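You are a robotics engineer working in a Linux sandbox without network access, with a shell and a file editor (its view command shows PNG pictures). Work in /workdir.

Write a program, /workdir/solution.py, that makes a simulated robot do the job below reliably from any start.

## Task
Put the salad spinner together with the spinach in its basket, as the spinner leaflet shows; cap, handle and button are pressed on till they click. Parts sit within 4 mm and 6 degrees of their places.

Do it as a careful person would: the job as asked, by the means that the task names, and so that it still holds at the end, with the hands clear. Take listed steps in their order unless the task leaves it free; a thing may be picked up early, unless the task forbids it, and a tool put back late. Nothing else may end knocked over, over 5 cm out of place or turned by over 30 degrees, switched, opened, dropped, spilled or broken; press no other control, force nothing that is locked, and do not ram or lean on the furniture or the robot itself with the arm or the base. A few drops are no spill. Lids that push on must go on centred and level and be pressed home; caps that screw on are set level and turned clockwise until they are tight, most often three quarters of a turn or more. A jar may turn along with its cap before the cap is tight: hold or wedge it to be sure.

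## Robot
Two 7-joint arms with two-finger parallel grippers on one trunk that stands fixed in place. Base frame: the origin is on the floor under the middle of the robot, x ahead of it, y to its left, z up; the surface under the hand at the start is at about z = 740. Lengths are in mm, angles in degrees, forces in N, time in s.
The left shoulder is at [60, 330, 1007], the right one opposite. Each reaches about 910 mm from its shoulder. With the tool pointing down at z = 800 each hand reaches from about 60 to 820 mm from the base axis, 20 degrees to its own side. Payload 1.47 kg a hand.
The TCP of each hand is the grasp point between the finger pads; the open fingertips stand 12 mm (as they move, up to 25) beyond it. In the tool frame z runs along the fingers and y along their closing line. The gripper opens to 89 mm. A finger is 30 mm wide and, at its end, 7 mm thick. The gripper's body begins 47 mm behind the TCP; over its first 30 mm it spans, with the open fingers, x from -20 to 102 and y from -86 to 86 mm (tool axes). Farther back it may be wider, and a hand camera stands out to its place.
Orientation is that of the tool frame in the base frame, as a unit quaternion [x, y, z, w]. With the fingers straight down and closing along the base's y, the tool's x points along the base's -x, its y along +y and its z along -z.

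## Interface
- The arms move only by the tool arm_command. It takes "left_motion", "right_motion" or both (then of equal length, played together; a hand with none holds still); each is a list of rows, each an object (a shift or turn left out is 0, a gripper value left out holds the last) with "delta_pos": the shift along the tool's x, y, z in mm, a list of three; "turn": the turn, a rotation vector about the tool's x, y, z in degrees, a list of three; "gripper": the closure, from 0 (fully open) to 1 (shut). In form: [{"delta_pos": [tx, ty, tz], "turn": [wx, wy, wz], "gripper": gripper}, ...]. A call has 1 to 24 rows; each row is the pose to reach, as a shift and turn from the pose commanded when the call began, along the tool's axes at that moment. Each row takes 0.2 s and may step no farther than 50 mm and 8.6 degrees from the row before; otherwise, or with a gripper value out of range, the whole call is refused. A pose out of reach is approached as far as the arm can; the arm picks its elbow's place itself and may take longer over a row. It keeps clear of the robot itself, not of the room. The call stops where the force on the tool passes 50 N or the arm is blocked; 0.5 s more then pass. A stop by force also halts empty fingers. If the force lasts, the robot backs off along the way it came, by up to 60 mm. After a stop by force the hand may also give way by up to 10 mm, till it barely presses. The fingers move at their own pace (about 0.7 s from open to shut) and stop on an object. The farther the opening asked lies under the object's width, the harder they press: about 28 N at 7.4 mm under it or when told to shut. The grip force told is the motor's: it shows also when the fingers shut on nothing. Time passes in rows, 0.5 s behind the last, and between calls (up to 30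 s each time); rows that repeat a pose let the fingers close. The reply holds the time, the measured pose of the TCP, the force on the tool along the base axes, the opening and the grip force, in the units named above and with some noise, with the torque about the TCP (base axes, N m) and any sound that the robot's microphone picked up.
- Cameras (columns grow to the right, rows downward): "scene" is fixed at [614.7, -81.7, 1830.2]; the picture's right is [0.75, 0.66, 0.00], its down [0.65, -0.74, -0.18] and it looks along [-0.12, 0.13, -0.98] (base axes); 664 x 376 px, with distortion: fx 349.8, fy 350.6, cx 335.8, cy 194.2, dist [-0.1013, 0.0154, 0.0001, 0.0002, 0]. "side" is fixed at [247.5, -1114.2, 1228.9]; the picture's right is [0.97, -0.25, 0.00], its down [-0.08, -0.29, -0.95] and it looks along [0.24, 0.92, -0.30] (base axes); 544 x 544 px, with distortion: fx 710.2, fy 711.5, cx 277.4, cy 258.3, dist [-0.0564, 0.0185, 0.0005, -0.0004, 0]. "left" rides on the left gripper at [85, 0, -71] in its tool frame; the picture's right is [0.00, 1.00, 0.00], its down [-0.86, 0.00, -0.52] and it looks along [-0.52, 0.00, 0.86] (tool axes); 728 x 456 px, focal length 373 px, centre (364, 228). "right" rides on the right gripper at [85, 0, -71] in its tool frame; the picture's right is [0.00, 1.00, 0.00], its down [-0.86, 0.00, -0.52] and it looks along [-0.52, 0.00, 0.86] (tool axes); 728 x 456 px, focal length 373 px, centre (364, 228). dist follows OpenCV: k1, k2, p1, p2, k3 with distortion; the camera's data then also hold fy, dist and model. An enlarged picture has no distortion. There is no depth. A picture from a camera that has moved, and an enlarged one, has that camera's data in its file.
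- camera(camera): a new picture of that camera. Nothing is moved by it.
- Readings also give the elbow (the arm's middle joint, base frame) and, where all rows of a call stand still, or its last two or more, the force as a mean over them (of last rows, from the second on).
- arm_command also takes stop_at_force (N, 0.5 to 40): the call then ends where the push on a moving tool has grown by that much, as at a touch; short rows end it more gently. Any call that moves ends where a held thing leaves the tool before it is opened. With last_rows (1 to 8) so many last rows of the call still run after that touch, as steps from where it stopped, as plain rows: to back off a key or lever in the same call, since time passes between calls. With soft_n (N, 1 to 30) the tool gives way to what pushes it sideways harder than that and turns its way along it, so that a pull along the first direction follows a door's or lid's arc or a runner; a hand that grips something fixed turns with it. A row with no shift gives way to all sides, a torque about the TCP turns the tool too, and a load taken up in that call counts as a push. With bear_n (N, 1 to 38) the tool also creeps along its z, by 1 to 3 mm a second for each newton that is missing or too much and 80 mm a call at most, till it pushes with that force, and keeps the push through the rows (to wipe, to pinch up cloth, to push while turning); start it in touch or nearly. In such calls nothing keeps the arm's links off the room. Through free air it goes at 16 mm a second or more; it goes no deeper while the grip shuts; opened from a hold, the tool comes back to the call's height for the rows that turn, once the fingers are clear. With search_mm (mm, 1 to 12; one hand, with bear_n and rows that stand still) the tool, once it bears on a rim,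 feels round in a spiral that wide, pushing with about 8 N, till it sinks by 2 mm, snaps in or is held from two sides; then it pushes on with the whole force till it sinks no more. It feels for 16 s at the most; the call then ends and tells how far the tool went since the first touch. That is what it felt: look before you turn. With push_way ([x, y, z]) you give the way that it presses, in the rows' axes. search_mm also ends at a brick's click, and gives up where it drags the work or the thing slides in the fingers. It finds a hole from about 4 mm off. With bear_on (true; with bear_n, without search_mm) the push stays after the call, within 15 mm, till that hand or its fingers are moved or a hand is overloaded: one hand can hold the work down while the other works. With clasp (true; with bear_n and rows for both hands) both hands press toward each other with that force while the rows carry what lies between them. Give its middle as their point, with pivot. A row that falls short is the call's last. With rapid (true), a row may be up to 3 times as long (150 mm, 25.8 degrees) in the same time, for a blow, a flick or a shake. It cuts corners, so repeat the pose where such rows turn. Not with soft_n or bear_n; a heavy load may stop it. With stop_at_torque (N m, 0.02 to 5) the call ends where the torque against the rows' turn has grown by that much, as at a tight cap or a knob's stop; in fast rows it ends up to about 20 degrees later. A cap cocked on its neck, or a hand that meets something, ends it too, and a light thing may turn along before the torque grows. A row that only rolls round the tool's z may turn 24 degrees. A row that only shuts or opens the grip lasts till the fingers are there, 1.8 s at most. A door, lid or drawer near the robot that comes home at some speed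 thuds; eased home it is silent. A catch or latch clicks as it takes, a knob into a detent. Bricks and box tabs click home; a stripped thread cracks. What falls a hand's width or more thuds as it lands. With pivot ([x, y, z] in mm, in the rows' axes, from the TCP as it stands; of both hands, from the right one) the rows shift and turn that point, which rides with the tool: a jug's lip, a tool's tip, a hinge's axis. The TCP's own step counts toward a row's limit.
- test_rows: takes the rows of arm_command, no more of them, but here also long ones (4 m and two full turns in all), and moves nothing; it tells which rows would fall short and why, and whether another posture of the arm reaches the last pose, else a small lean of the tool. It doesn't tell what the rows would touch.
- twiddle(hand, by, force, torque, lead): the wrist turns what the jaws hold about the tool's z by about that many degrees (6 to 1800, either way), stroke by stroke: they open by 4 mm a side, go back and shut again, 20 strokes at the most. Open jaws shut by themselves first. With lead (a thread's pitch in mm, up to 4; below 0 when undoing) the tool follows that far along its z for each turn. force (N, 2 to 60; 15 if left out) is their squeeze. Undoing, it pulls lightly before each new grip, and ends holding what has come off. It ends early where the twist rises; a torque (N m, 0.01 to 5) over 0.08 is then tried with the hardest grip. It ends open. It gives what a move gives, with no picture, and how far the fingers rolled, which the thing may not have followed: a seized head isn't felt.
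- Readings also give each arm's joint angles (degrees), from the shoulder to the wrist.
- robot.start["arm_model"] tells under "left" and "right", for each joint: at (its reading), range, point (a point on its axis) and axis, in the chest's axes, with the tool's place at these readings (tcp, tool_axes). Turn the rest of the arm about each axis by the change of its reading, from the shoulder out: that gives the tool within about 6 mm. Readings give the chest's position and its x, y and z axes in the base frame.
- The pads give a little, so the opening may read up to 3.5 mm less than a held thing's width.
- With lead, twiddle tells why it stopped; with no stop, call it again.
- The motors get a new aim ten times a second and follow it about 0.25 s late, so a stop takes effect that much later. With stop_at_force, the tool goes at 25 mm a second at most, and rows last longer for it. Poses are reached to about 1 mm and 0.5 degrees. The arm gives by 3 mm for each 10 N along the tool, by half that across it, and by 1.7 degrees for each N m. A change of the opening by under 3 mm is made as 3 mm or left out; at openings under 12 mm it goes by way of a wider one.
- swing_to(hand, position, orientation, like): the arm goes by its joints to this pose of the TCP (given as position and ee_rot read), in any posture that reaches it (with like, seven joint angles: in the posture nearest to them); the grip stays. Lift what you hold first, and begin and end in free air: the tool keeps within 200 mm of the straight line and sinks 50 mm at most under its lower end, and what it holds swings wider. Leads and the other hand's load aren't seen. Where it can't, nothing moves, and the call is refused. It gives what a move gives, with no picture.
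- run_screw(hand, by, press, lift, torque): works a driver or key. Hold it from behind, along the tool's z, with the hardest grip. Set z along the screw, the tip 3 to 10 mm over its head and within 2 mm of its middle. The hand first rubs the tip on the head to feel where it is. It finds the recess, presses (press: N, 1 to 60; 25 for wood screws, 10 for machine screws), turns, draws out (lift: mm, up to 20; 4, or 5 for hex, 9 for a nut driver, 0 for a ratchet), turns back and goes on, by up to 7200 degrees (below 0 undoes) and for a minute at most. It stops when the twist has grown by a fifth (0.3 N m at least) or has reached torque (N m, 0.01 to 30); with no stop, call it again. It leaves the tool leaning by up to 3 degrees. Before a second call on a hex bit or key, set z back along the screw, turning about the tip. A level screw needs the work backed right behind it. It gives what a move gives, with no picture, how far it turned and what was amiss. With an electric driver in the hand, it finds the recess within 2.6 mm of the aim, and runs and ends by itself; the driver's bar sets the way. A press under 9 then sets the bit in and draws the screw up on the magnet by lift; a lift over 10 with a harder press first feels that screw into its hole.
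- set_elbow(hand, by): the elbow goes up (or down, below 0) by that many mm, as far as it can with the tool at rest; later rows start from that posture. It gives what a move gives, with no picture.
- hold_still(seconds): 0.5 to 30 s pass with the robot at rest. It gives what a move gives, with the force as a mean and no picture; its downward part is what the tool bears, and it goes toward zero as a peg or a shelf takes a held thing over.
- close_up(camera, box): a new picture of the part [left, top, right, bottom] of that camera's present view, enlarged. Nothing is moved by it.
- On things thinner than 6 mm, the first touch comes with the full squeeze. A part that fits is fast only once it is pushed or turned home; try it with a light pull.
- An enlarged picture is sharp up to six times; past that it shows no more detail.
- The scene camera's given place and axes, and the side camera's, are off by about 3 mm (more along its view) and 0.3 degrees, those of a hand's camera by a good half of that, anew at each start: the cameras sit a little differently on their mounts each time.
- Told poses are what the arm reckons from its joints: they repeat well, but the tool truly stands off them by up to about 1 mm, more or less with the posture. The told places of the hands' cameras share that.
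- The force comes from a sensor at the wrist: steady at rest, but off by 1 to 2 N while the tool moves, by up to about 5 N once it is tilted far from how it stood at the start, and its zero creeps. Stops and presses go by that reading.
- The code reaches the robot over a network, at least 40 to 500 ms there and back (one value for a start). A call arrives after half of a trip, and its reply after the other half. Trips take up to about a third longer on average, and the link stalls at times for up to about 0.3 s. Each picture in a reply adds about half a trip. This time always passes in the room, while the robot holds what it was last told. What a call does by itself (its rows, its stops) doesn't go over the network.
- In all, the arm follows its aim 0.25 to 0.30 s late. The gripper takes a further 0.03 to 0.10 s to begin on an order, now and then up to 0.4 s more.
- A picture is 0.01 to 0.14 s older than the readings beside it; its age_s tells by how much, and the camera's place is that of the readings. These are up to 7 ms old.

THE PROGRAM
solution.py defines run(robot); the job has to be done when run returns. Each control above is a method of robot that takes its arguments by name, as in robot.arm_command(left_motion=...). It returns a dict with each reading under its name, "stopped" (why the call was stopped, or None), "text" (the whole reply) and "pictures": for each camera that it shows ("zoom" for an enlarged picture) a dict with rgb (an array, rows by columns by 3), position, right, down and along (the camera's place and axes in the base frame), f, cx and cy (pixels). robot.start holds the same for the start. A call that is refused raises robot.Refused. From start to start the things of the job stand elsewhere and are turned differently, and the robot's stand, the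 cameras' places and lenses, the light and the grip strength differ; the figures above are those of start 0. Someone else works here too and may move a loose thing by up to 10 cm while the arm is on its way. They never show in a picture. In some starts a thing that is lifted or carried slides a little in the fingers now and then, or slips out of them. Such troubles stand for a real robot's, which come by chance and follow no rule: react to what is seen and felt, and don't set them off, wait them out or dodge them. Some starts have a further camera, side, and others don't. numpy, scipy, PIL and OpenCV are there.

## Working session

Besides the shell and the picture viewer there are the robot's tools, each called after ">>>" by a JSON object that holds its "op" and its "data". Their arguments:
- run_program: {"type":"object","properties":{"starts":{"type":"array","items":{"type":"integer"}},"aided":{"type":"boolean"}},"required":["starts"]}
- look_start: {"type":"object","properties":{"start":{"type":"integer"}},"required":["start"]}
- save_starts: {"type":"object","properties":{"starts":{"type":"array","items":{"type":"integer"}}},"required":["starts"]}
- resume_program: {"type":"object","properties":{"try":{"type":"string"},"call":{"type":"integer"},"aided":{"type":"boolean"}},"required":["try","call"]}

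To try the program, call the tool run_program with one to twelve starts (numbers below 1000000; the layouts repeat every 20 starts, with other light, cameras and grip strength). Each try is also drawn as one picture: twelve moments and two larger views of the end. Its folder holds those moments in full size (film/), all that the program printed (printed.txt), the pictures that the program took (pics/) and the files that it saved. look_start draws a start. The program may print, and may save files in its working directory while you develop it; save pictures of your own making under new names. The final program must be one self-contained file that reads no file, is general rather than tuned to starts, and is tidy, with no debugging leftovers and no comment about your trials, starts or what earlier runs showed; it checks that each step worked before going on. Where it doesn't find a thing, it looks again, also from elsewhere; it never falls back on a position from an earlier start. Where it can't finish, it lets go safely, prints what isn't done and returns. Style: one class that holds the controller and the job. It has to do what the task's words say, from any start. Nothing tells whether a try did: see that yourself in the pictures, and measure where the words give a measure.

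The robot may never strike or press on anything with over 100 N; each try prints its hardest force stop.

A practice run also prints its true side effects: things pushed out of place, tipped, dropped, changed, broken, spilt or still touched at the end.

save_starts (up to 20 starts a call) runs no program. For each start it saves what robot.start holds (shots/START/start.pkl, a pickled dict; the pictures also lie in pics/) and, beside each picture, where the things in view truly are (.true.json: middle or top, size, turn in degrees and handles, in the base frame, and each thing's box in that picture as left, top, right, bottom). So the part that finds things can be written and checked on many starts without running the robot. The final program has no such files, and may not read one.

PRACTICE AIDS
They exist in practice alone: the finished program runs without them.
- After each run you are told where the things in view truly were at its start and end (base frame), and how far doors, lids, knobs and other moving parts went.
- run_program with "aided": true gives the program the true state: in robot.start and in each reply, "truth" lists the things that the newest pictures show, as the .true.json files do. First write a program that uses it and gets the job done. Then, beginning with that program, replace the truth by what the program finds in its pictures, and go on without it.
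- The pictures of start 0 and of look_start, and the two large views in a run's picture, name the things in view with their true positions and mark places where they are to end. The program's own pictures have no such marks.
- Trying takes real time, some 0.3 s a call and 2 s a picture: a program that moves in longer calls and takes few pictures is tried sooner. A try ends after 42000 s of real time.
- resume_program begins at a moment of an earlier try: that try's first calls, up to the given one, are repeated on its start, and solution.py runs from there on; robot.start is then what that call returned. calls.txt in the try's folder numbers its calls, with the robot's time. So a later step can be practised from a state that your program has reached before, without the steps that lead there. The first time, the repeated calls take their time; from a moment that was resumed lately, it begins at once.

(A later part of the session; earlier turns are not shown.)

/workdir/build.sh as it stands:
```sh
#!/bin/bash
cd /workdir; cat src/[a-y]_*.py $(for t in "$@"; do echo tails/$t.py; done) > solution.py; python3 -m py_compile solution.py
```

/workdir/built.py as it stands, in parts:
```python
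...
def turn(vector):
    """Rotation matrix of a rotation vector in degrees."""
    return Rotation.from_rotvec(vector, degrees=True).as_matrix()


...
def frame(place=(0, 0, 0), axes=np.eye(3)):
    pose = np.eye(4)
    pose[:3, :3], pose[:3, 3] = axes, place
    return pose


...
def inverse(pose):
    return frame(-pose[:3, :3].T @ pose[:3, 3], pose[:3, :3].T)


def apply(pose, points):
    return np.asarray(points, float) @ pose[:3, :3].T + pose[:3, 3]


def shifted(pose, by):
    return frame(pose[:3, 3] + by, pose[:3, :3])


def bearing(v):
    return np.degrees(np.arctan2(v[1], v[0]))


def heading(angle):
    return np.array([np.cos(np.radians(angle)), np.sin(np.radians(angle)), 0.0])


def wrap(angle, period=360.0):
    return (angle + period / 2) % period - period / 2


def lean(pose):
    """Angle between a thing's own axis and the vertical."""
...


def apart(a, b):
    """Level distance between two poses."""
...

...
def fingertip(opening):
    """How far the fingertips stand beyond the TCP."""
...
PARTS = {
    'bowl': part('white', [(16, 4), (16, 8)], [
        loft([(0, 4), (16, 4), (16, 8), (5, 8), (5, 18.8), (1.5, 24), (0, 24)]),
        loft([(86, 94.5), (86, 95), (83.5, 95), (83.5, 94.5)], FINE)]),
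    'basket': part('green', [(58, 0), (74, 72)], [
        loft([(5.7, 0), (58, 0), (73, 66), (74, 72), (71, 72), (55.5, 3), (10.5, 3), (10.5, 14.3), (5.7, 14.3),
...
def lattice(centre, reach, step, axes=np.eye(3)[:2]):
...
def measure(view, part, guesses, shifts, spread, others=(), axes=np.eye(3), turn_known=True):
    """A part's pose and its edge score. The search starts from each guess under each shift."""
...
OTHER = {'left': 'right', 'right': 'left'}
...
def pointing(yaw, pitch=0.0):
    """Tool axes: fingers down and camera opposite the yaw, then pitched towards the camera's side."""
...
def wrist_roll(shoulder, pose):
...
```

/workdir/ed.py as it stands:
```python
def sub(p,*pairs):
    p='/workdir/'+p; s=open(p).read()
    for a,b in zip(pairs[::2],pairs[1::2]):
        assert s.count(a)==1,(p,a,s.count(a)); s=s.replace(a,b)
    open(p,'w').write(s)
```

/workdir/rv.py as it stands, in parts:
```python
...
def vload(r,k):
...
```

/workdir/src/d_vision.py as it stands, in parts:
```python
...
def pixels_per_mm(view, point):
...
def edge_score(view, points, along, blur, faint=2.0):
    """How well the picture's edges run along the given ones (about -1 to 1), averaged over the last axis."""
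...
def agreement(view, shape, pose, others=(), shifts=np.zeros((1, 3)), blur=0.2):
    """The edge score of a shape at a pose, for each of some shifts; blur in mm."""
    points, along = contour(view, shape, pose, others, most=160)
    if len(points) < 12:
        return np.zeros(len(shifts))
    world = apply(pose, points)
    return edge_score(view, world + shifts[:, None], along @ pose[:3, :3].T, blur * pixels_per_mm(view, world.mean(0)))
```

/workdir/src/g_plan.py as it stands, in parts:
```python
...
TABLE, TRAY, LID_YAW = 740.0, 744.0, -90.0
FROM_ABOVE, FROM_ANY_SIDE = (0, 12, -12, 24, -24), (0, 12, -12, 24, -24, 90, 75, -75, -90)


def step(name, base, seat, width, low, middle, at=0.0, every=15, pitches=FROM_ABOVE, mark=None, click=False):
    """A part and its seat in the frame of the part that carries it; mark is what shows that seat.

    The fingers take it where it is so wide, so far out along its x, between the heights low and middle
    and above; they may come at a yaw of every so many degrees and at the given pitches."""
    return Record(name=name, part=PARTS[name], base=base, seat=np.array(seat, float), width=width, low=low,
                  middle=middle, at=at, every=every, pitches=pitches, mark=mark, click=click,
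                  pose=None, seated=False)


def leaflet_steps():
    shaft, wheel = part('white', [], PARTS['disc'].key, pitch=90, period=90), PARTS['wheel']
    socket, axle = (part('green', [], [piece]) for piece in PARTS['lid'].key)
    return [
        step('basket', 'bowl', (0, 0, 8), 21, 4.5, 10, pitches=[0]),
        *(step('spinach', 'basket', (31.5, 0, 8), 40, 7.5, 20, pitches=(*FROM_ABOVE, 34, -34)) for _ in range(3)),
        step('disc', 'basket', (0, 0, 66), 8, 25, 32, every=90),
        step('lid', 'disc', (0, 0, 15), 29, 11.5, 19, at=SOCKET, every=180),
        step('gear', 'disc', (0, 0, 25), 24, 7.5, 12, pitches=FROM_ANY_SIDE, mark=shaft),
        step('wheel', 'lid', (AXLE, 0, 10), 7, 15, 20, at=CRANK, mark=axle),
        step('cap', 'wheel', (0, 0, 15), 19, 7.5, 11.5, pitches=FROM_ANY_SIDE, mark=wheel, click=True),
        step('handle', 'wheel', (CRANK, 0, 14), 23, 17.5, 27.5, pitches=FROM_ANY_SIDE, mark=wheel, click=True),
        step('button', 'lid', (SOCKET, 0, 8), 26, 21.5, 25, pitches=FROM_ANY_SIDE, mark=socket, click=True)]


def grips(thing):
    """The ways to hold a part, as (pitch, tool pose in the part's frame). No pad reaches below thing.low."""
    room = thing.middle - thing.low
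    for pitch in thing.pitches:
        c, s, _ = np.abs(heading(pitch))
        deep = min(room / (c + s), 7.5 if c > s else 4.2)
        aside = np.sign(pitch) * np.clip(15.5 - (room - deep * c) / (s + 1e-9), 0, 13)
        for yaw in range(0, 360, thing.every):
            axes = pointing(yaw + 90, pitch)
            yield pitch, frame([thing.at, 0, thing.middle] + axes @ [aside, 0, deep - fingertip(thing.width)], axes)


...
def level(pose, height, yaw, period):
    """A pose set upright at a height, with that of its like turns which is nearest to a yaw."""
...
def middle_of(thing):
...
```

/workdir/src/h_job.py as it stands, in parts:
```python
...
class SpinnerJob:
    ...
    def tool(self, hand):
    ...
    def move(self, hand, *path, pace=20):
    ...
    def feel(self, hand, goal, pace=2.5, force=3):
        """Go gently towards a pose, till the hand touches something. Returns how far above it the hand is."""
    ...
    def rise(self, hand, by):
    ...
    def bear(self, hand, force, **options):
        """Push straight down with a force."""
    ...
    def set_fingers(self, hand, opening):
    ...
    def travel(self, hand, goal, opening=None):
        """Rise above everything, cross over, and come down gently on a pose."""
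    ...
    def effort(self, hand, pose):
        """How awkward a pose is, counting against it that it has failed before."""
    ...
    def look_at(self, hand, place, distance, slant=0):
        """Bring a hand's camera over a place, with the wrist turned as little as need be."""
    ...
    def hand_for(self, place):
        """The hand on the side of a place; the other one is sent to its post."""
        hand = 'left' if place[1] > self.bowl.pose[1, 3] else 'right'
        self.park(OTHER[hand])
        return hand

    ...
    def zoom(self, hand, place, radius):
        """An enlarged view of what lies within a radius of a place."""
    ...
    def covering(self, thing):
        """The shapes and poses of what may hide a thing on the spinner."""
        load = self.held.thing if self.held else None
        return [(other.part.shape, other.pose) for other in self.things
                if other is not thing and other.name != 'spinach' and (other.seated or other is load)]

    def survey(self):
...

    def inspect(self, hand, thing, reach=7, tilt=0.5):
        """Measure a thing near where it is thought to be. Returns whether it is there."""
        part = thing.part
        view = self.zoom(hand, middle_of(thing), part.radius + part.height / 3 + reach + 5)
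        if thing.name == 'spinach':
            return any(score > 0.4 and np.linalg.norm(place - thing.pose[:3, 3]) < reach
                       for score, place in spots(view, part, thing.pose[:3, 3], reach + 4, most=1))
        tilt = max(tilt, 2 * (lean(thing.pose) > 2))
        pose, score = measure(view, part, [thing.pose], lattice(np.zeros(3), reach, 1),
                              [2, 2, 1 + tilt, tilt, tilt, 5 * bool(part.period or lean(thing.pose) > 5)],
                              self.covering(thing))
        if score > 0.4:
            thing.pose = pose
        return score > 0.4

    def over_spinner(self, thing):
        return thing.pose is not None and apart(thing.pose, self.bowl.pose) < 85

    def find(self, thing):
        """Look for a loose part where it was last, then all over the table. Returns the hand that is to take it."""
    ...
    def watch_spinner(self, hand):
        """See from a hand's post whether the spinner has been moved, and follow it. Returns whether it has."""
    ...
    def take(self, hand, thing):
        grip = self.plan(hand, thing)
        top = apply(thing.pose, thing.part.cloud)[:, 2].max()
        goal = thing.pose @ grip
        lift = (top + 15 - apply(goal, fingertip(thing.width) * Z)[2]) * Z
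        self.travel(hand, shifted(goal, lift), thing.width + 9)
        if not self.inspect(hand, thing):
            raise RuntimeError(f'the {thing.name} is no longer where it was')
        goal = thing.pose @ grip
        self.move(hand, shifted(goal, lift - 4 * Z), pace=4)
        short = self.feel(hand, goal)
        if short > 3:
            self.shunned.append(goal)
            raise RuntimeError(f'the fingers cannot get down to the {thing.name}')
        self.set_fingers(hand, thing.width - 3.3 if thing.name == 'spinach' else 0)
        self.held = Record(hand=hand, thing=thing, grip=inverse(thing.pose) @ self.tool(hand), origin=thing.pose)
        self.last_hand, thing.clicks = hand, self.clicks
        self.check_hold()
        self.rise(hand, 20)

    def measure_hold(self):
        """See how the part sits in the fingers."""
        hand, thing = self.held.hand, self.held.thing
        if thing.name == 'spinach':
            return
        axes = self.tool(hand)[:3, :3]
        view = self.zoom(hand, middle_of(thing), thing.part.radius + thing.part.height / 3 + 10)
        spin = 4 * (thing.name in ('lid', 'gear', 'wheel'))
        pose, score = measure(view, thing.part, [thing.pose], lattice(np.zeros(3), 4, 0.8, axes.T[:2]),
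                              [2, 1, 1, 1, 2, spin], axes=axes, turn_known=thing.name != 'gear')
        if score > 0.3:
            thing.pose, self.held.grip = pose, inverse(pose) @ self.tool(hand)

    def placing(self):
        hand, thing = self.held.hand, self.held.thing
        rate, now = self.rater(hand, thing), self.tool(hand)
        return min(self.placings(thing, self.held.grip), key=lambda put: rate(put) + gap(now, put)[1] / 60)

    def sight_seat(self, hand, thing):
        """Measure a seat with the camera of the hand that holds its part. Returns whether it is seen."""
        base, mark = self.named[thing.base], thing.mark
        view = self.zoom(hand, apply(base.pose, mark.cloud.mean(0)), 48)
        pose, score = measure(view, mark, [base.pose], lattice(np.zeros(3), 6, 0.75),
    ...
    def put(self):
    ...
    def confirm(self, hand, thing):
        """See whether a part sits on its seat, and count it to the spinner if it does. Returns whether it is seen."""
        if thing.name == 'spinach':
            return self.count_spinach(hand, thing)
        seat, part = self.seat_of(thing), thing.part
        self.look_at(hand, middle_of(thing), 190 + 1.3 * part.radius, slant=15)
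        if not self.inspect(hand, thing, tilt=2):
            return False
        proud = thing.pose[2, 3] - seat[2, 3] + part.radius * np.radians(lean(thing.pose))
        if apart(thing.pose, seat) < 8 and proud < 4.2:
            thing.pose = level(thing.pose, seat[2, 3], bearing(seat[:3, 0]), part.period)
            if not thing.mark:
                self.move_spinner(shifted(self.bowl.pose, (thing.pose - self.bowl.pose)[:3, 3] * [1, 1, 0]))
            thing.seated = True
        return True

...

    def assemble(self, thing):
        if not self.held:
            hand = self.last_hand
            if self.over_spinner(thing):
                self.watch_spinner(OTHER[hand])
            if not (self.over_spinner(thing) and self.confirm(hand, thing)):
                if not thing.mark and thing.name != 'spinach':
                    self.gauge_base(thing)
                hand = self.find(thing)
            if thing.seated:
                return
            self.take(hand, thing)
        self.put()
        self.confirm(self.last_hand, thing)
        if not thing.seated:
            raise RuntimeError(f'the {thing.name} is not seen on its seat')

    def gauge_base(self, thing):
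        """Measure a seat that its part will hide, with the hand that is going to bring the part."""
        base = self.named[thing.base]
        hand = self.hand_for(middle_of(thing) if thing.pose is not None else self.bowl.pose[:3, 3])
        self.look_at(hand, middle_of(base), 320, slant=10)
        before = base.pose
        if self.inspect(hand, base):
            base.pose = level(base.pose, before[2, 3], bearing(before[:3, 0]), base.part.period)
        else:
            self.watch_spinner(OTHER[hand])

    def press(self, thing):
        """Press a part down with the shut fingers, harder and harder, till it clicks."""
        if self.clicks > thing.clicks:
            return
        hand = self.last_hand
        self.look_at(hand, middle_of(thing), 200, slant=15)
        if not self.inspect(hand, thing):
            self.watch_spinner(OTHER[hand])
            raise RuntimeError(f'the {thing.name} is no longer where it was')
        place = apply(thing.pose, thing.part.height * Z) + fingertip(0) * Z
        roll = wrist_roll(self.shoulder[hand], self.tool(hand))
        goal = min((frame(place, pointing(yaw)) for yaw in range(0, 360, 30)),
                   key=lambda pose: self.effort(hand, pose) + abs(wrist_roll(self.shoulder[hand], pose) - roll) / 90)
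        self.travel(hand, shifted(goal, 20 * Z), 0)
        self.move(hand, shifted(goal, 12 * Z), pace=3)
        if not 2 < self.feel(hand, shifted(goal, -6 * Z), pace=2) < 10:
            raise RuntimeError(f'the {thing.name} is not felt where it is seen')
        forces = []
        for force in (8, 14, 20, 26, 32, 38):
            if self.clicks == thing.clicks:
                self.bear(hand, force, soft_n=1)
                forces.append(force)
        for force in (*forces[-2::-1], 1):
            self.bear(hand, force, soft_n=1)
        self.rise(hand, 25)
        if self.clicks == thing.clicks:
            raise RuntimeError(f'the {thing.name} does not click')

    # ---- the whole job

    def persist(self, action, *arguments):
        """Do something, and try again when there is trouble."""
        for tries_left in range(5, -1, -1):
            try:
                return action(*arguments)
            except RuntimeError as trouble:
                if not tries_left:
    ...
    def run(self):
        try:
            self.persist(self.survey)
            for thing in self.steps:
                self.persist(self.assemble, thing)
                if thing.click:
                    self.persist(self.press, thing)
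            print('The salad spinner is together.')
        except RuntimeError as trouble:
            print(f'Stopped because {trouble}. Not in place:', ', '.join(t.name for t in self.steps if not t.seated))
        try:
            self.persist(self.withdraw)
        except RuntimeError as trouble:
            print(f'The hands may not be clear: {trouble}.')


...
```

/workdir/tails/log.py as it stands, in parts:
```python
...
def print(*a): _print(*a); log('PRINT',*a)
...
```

View /workdir/v.png

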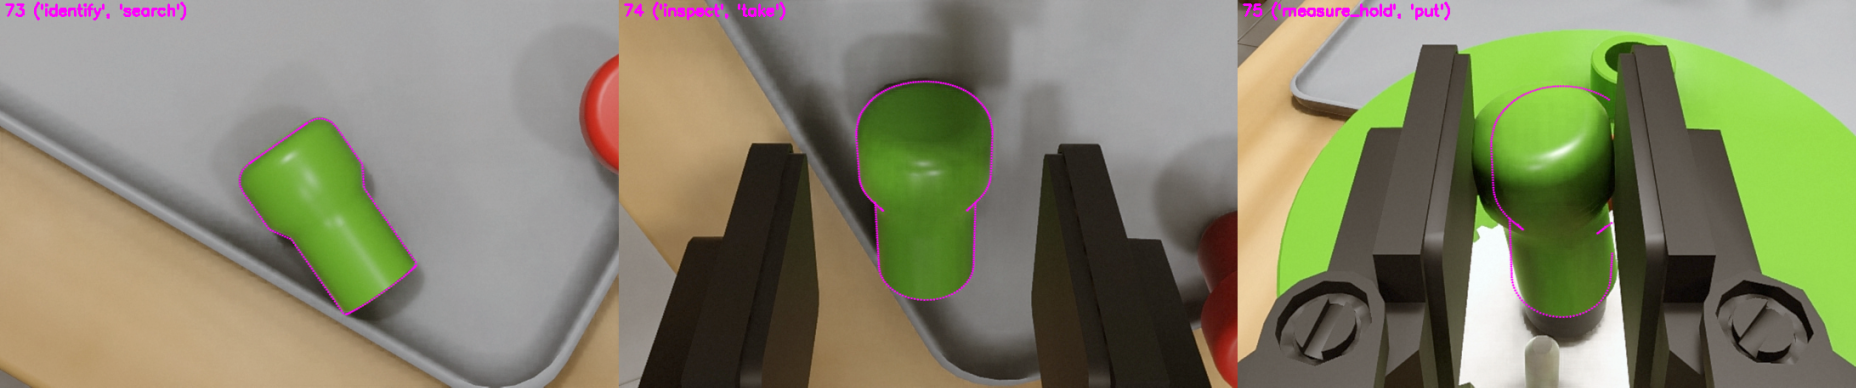

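```bash
cd /workdir && python3 - <<'EOF'
from ed import sub
sub('src/d_vision.py','''    """The edge score of a shape at a pose, for each of some shifts; blur in mm."""''',
'''    """The edge score of a shape at a pose, for each of some shifts; blur in mm. Short outlines count less."""''',
'''    return edge_score(view, world + shifts[:, None], along @ pose[:3, :3].T, blur * pixels_per_mm(view, world.mean(0)))''',
'''    blur *= pixels_per_mm(view, world.mean(0))
    return edge_score(view, world + shifts[:, None], along @ pose[:3, :3].T, blur) * min(1, len(points) / 45)''')
sub('src/g_plan.py','''FROM_ABOVE, FROM_ANY_SIDE = (0, 12, -12, 24, -24), (0, 12, -12, 24, -24, 90, 75, -75, -90)
''','''PITCHES = (0, 12, -12, 24, -24)
''','pitches=FROM_ABOVE, mark','pitches=PITCHES, mark','(*FROM_ABOVE, 34','(*PITCHES, 34',
'12, pitches=FROM_ANY_SIDE,','12,','11.5, pitches=FROM_ANY_SIDE, mark=wheel','11.5, mark=teeth','27.5, pitches=FROM_ANY_SIDE, mark=wheel','27.5, mark=pin','25, pitches=FROM_ANY_SIDE,','25,',
'''    shaft, wheel = part('white', [], PARTS['disc'].key, pitch=90, period=90), PARTS['wheel']
''','''    shaft = part('white', [], PARTS['disc'].key, pitch=90, period=90)
    teeth, pin = part('white', [], PARTS['wheel'].body, pitch=12, period=12), part('white', [], PARTS['wheel'].key)
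''',
'''    for pitch in thing.pitches:
''','''    tipped = round(lean(thing.pose)) * (lean(thing.pose) > 30)
    for pitch in sorted({side * tipped + pitch for pitch in thing.pitches for side in (1, -1)}):
''','7.5 if c > s else 4.2','7.5 if c > s else 3.8',
'pose=None, seated=False)','pose=None, seated=False, clicks=None)')
s=open('src/h_job.py').read()
a=s.index('    def assemble'); b=s.index('    # ---- the whole job')
s=s[:a]+'''    def gauge_base(self, thing):
        """Measure the part that is to carry a thing, with the hand that is going to bring it."""
        base, before = self.named[thing.base], self.named[thing.base].pose
        hand = self.hand_for(middle_of(thing) if thing.pose is not None else before[:3, 3])
        self.look_at(hand, middle_of(base), 190 + 1.5 * base.part.radius, slant=10)
        if self.inspect(hand, base, turn_known=False):
            base.pose = level(base.pose, before[2, 3], bearing(before[:3, 0]), base.part.period)
        else:
            self.watch_spinner(OTHER[hand])

    def assemble(self, thing):
        """Bring a part onto its seat, from wherever it is now."""
        if not self.held:
            if thing.name not in ('spinach', 'gear') or self.over_spinner(thing):
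                self.gauge_base(thing)
            hand = self.last_hand
            if not (self.over_spinner(thing) and self.confirm(hand, thing)):
                hand = self.find(thing)
            if not thing.seated:
                self.take(hand, thing)
        if self.held:
            self.put()
            self.confirm(self.last_hand, thing)
        if not thing.seated:
            raise RuntimeError(f'the {thing.name} is not seen on its seat')
        if thing.click and self.clicks == thing.clicks:
            self.press(self.last_hand, thing)

    def press(self, hand, thing):
        """Press a part down with the shut fingers, harder and harder, till it clicks."""
        place = apply(thing.pose, thing.part.height * Z) + fingertip(0) * Z
        roll = wrist_roll(self.shoulder[hand], self.tool(hand))
        goal = min((frame(place, pointing(yaw)) for yaw in range(0, 360, 30)),
                   key=lambda pose: self.effort(hand, pose) + abs(wrist_roll(self.shoulder[hand], pose) - roll) / 90)
        self.travel(hand, shifted(goal, 20 * Z), 0)
        self.move(hand, shifted(goal, 12 * Z), pace=3)
        if not 2 < self.feel(hand, shifted(goal, -6 * Z), pace=2) < 10:
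            raise RuntimeError(f'the {thing.name} is not felt where it was seen')
        forces = []
        for force in (4, 8, 14, 20, 26, 32, 38):
            if self.clicks == thing.clicks:
                self.bear(hand, force, soft_n=1)
                forces.append(force)
        for force in (*forces[-2::-1], 1):
            self.bear(hand, force, soft_n=1)
        self.rise(hand, 25)
        if self.clicks == thing.clicks:
            raise RuntimeError(f'the {thing.name} does not click')

'''+s[b:]
a=s.index('    def measure_hold'); b=s.index('    def placing(self)')
s=s[:a]+'''    def measure_hold(self):
        """See how the part sits in the fingers; if it is not as it was taken, allow for slides and tilts."""
        hand, thing = self.held.hand, self.held.thing
        if thing.name == 'spinach':
            return
        part, axes = thing.part, self.tool(hand)[:3, :3]
        view = self.zoom(hand, middle_of(thing), part.radius + part.height / 3 + 12)
        spin = 4 * (thing.name in ('lid', 'gear', 'wheel'))
        pose, score = measure(view, part, [thing.pose], lattice(np.zeros(3), 4, 0.8, axes.T[:2]),
                              [2, 1, 1, 1, 2, spin], axes=axes, turn_known=thing.name != 'gear')
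        if score < 0.55:
            pivot = frame(apply(thing.pose, [thing.at, 0, thing.middle]))
            guesses = [pivot @ frame(axes=turn(tilt)) @ inverse(pivot) @ thing.pose
                       for tilt in lattice(np.zeros(3), 12, 4, axes.T[1:])]
            other, better = measure(view, part, guesses, lattice(np.zeros(3), 7, 1, axes.T[::2]), [2, 1, 2, 1, 3, 3],
                                    axes=axes)
            if better > score + 0.05:
                pose, score = other, better
        if score > 0.3:
            thing.pose, self.held.grip = pose, inverse(pose) @ self.tool(hand)

'''+s[b:]
open('src/h_job.py','w').write(s)
sub('src/h_job.py','''        hand = 'left' if place[1] > self.bowl.pose[1, 3] else 'right'
''','''        aside = place[1] - self.bowl.pose[1, 3]
        hand = self.last_hand if abs(aside) < 90 else 'left' if aside > 0 else 'right'
''','reach=7, tilt=0.5):','reach=7, tilt=0.5, turn_known=True):',
'''                              self.covering(thing))
        if score > 0.4:''','''                              self.covering(thing), turn_known=turn_known)
        if score > 0.4:''',
'''        load = self.held.thing if self.held else None
        return [(other.part.shape, other.pose) for other in self.things
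                if other is not thing and other.name != 'spinach' and (other.seated or other is load)]
''','''        return [(other.part.shape, other.pose) for other in self.things
                if other is not thing and other.name != 'spinach' and self.over_spinner(other)]
''',
'''        return thing.pose is not None and apart(thing.pose, self.bowl.pose) < 85
''','''        return thing.pose is not None and self.bowl.pose is not None and apart(thing.pose, self.bowl.pose) < 120 and (
            thing.seated or middle_of(thing)[2] > TABLE + 60 or apart(thing.pose, self.bowl.pose) < 60)
''',
'''        self.set_fingers(hand, thing.width - 3.3''','''        if self.state['stopped']:
            self.rise(hand, 1.2)
        self.set_fingers(hand, thing.width - 3.3''',
'''        if not self.inspect(hand, thing, tilt=2):
            return False
''','''        thing.seated = False
        if not self.inspect(hand, thing, tilt=2, turn_known=thing.name != 'wheel'):
            return False
''',
'''        if apart(thing.pose, seat) < 8 and proud < 4.2:
''','''        twist = abs(wrap(bearing(thing.pose[:3, 0]) - bearing(seat[:3, 0]))) * (thing.name == 'wheel')
        if apart(thing.pose, seat) < 7 and proud < 4.2 and twist < 4:
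''',
'''                self.persist(self.assemble, thing)
                if thing.click:
                    self.persist(self.press, thing)
''','''                self.persist(self.assemble, thing)
''')
EOF
cat > t20.py <<'EOF'
from rv import *
for r,k in (('019_start3',79),('019_start0',76)):
    v=vload(r,k); P={n:p for n,p,s in v.poses}; pin=leaflet_steps()[-2].mark
    cov=[(PARTS[n].shape,P[n]) for n in('cap','handle','gear','lid')]
    t=[t for t in v.truth if t['name'].endswith('wheel')][0]
    pose,s=measure(v,pin,[P['wheel']],lattice(np.zeros(3),6,.75),[2,2,.4,0,0,0],cov,turn_known=False)
    print(s,apply(pose,[21,0,0]),t['centre']+21*heading(t['yaw']))
v=vload('019_start0',75); P={n:p for n,p,s in v.poses}; axes=v.tool[:3,:3]; pose=P['handle']; part=PARTS['handle']
pivot = frame(apply(pose, [0, 0, 27.5]))
guesses = [pivot @ frame(axes=turn(tilt)) @ inverse(pivot) @ pose for tilt in lattice(np.zeros(3), 12, 4, axes.T[1:])]
import time;t0=time.time()
o,b=measure(v, part, guesses, lattice(np.zeros(3), 7, 1, axes.T[::2]), [2, 1, 2, 1, 3, 3], axes=axes)
print(b,lean(o),apply(o,18*Z),time.time()-t0)
EOF
python3 t20.py; ./build.sh log
```

```text
0.5672396418893357 [619.83 -39.29 839.  ] [619.63 -40.   853.  ]
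0.5966644352352548 [583.84  32.02 839.02] [584.  31. 853.]
0.6981502696296368 8.95473774315336 [586.3   29.64 910.02] 0.27059388160705566
```

```bash
cd /workdir && wc -l src/* && ls runs
```

```text
   68 src/a_geometry.py
  113 src/b_shapes.py
   53 src/c_parts.py
  124 src/d_vision.py
  132 src/e_search.py
   84 src/f_arm.py
   80 src/g_plan.py
  584 src/h_job.py
 1238 total
002_start0
003_start0
004_start0
005_start0
006_start0
007_start0
008_start19
009_start19
010_start2
011_start2
012_start2
013_start6
014_start10
015_start100
015_start101
015_start102
015_start103
015_start104
015_start105
015_start106
015_start107
015_start108
015_start109
015_start111
015_start117
016_start0
017_start0
018_start0
018_start3
019_start0
019_start3
```

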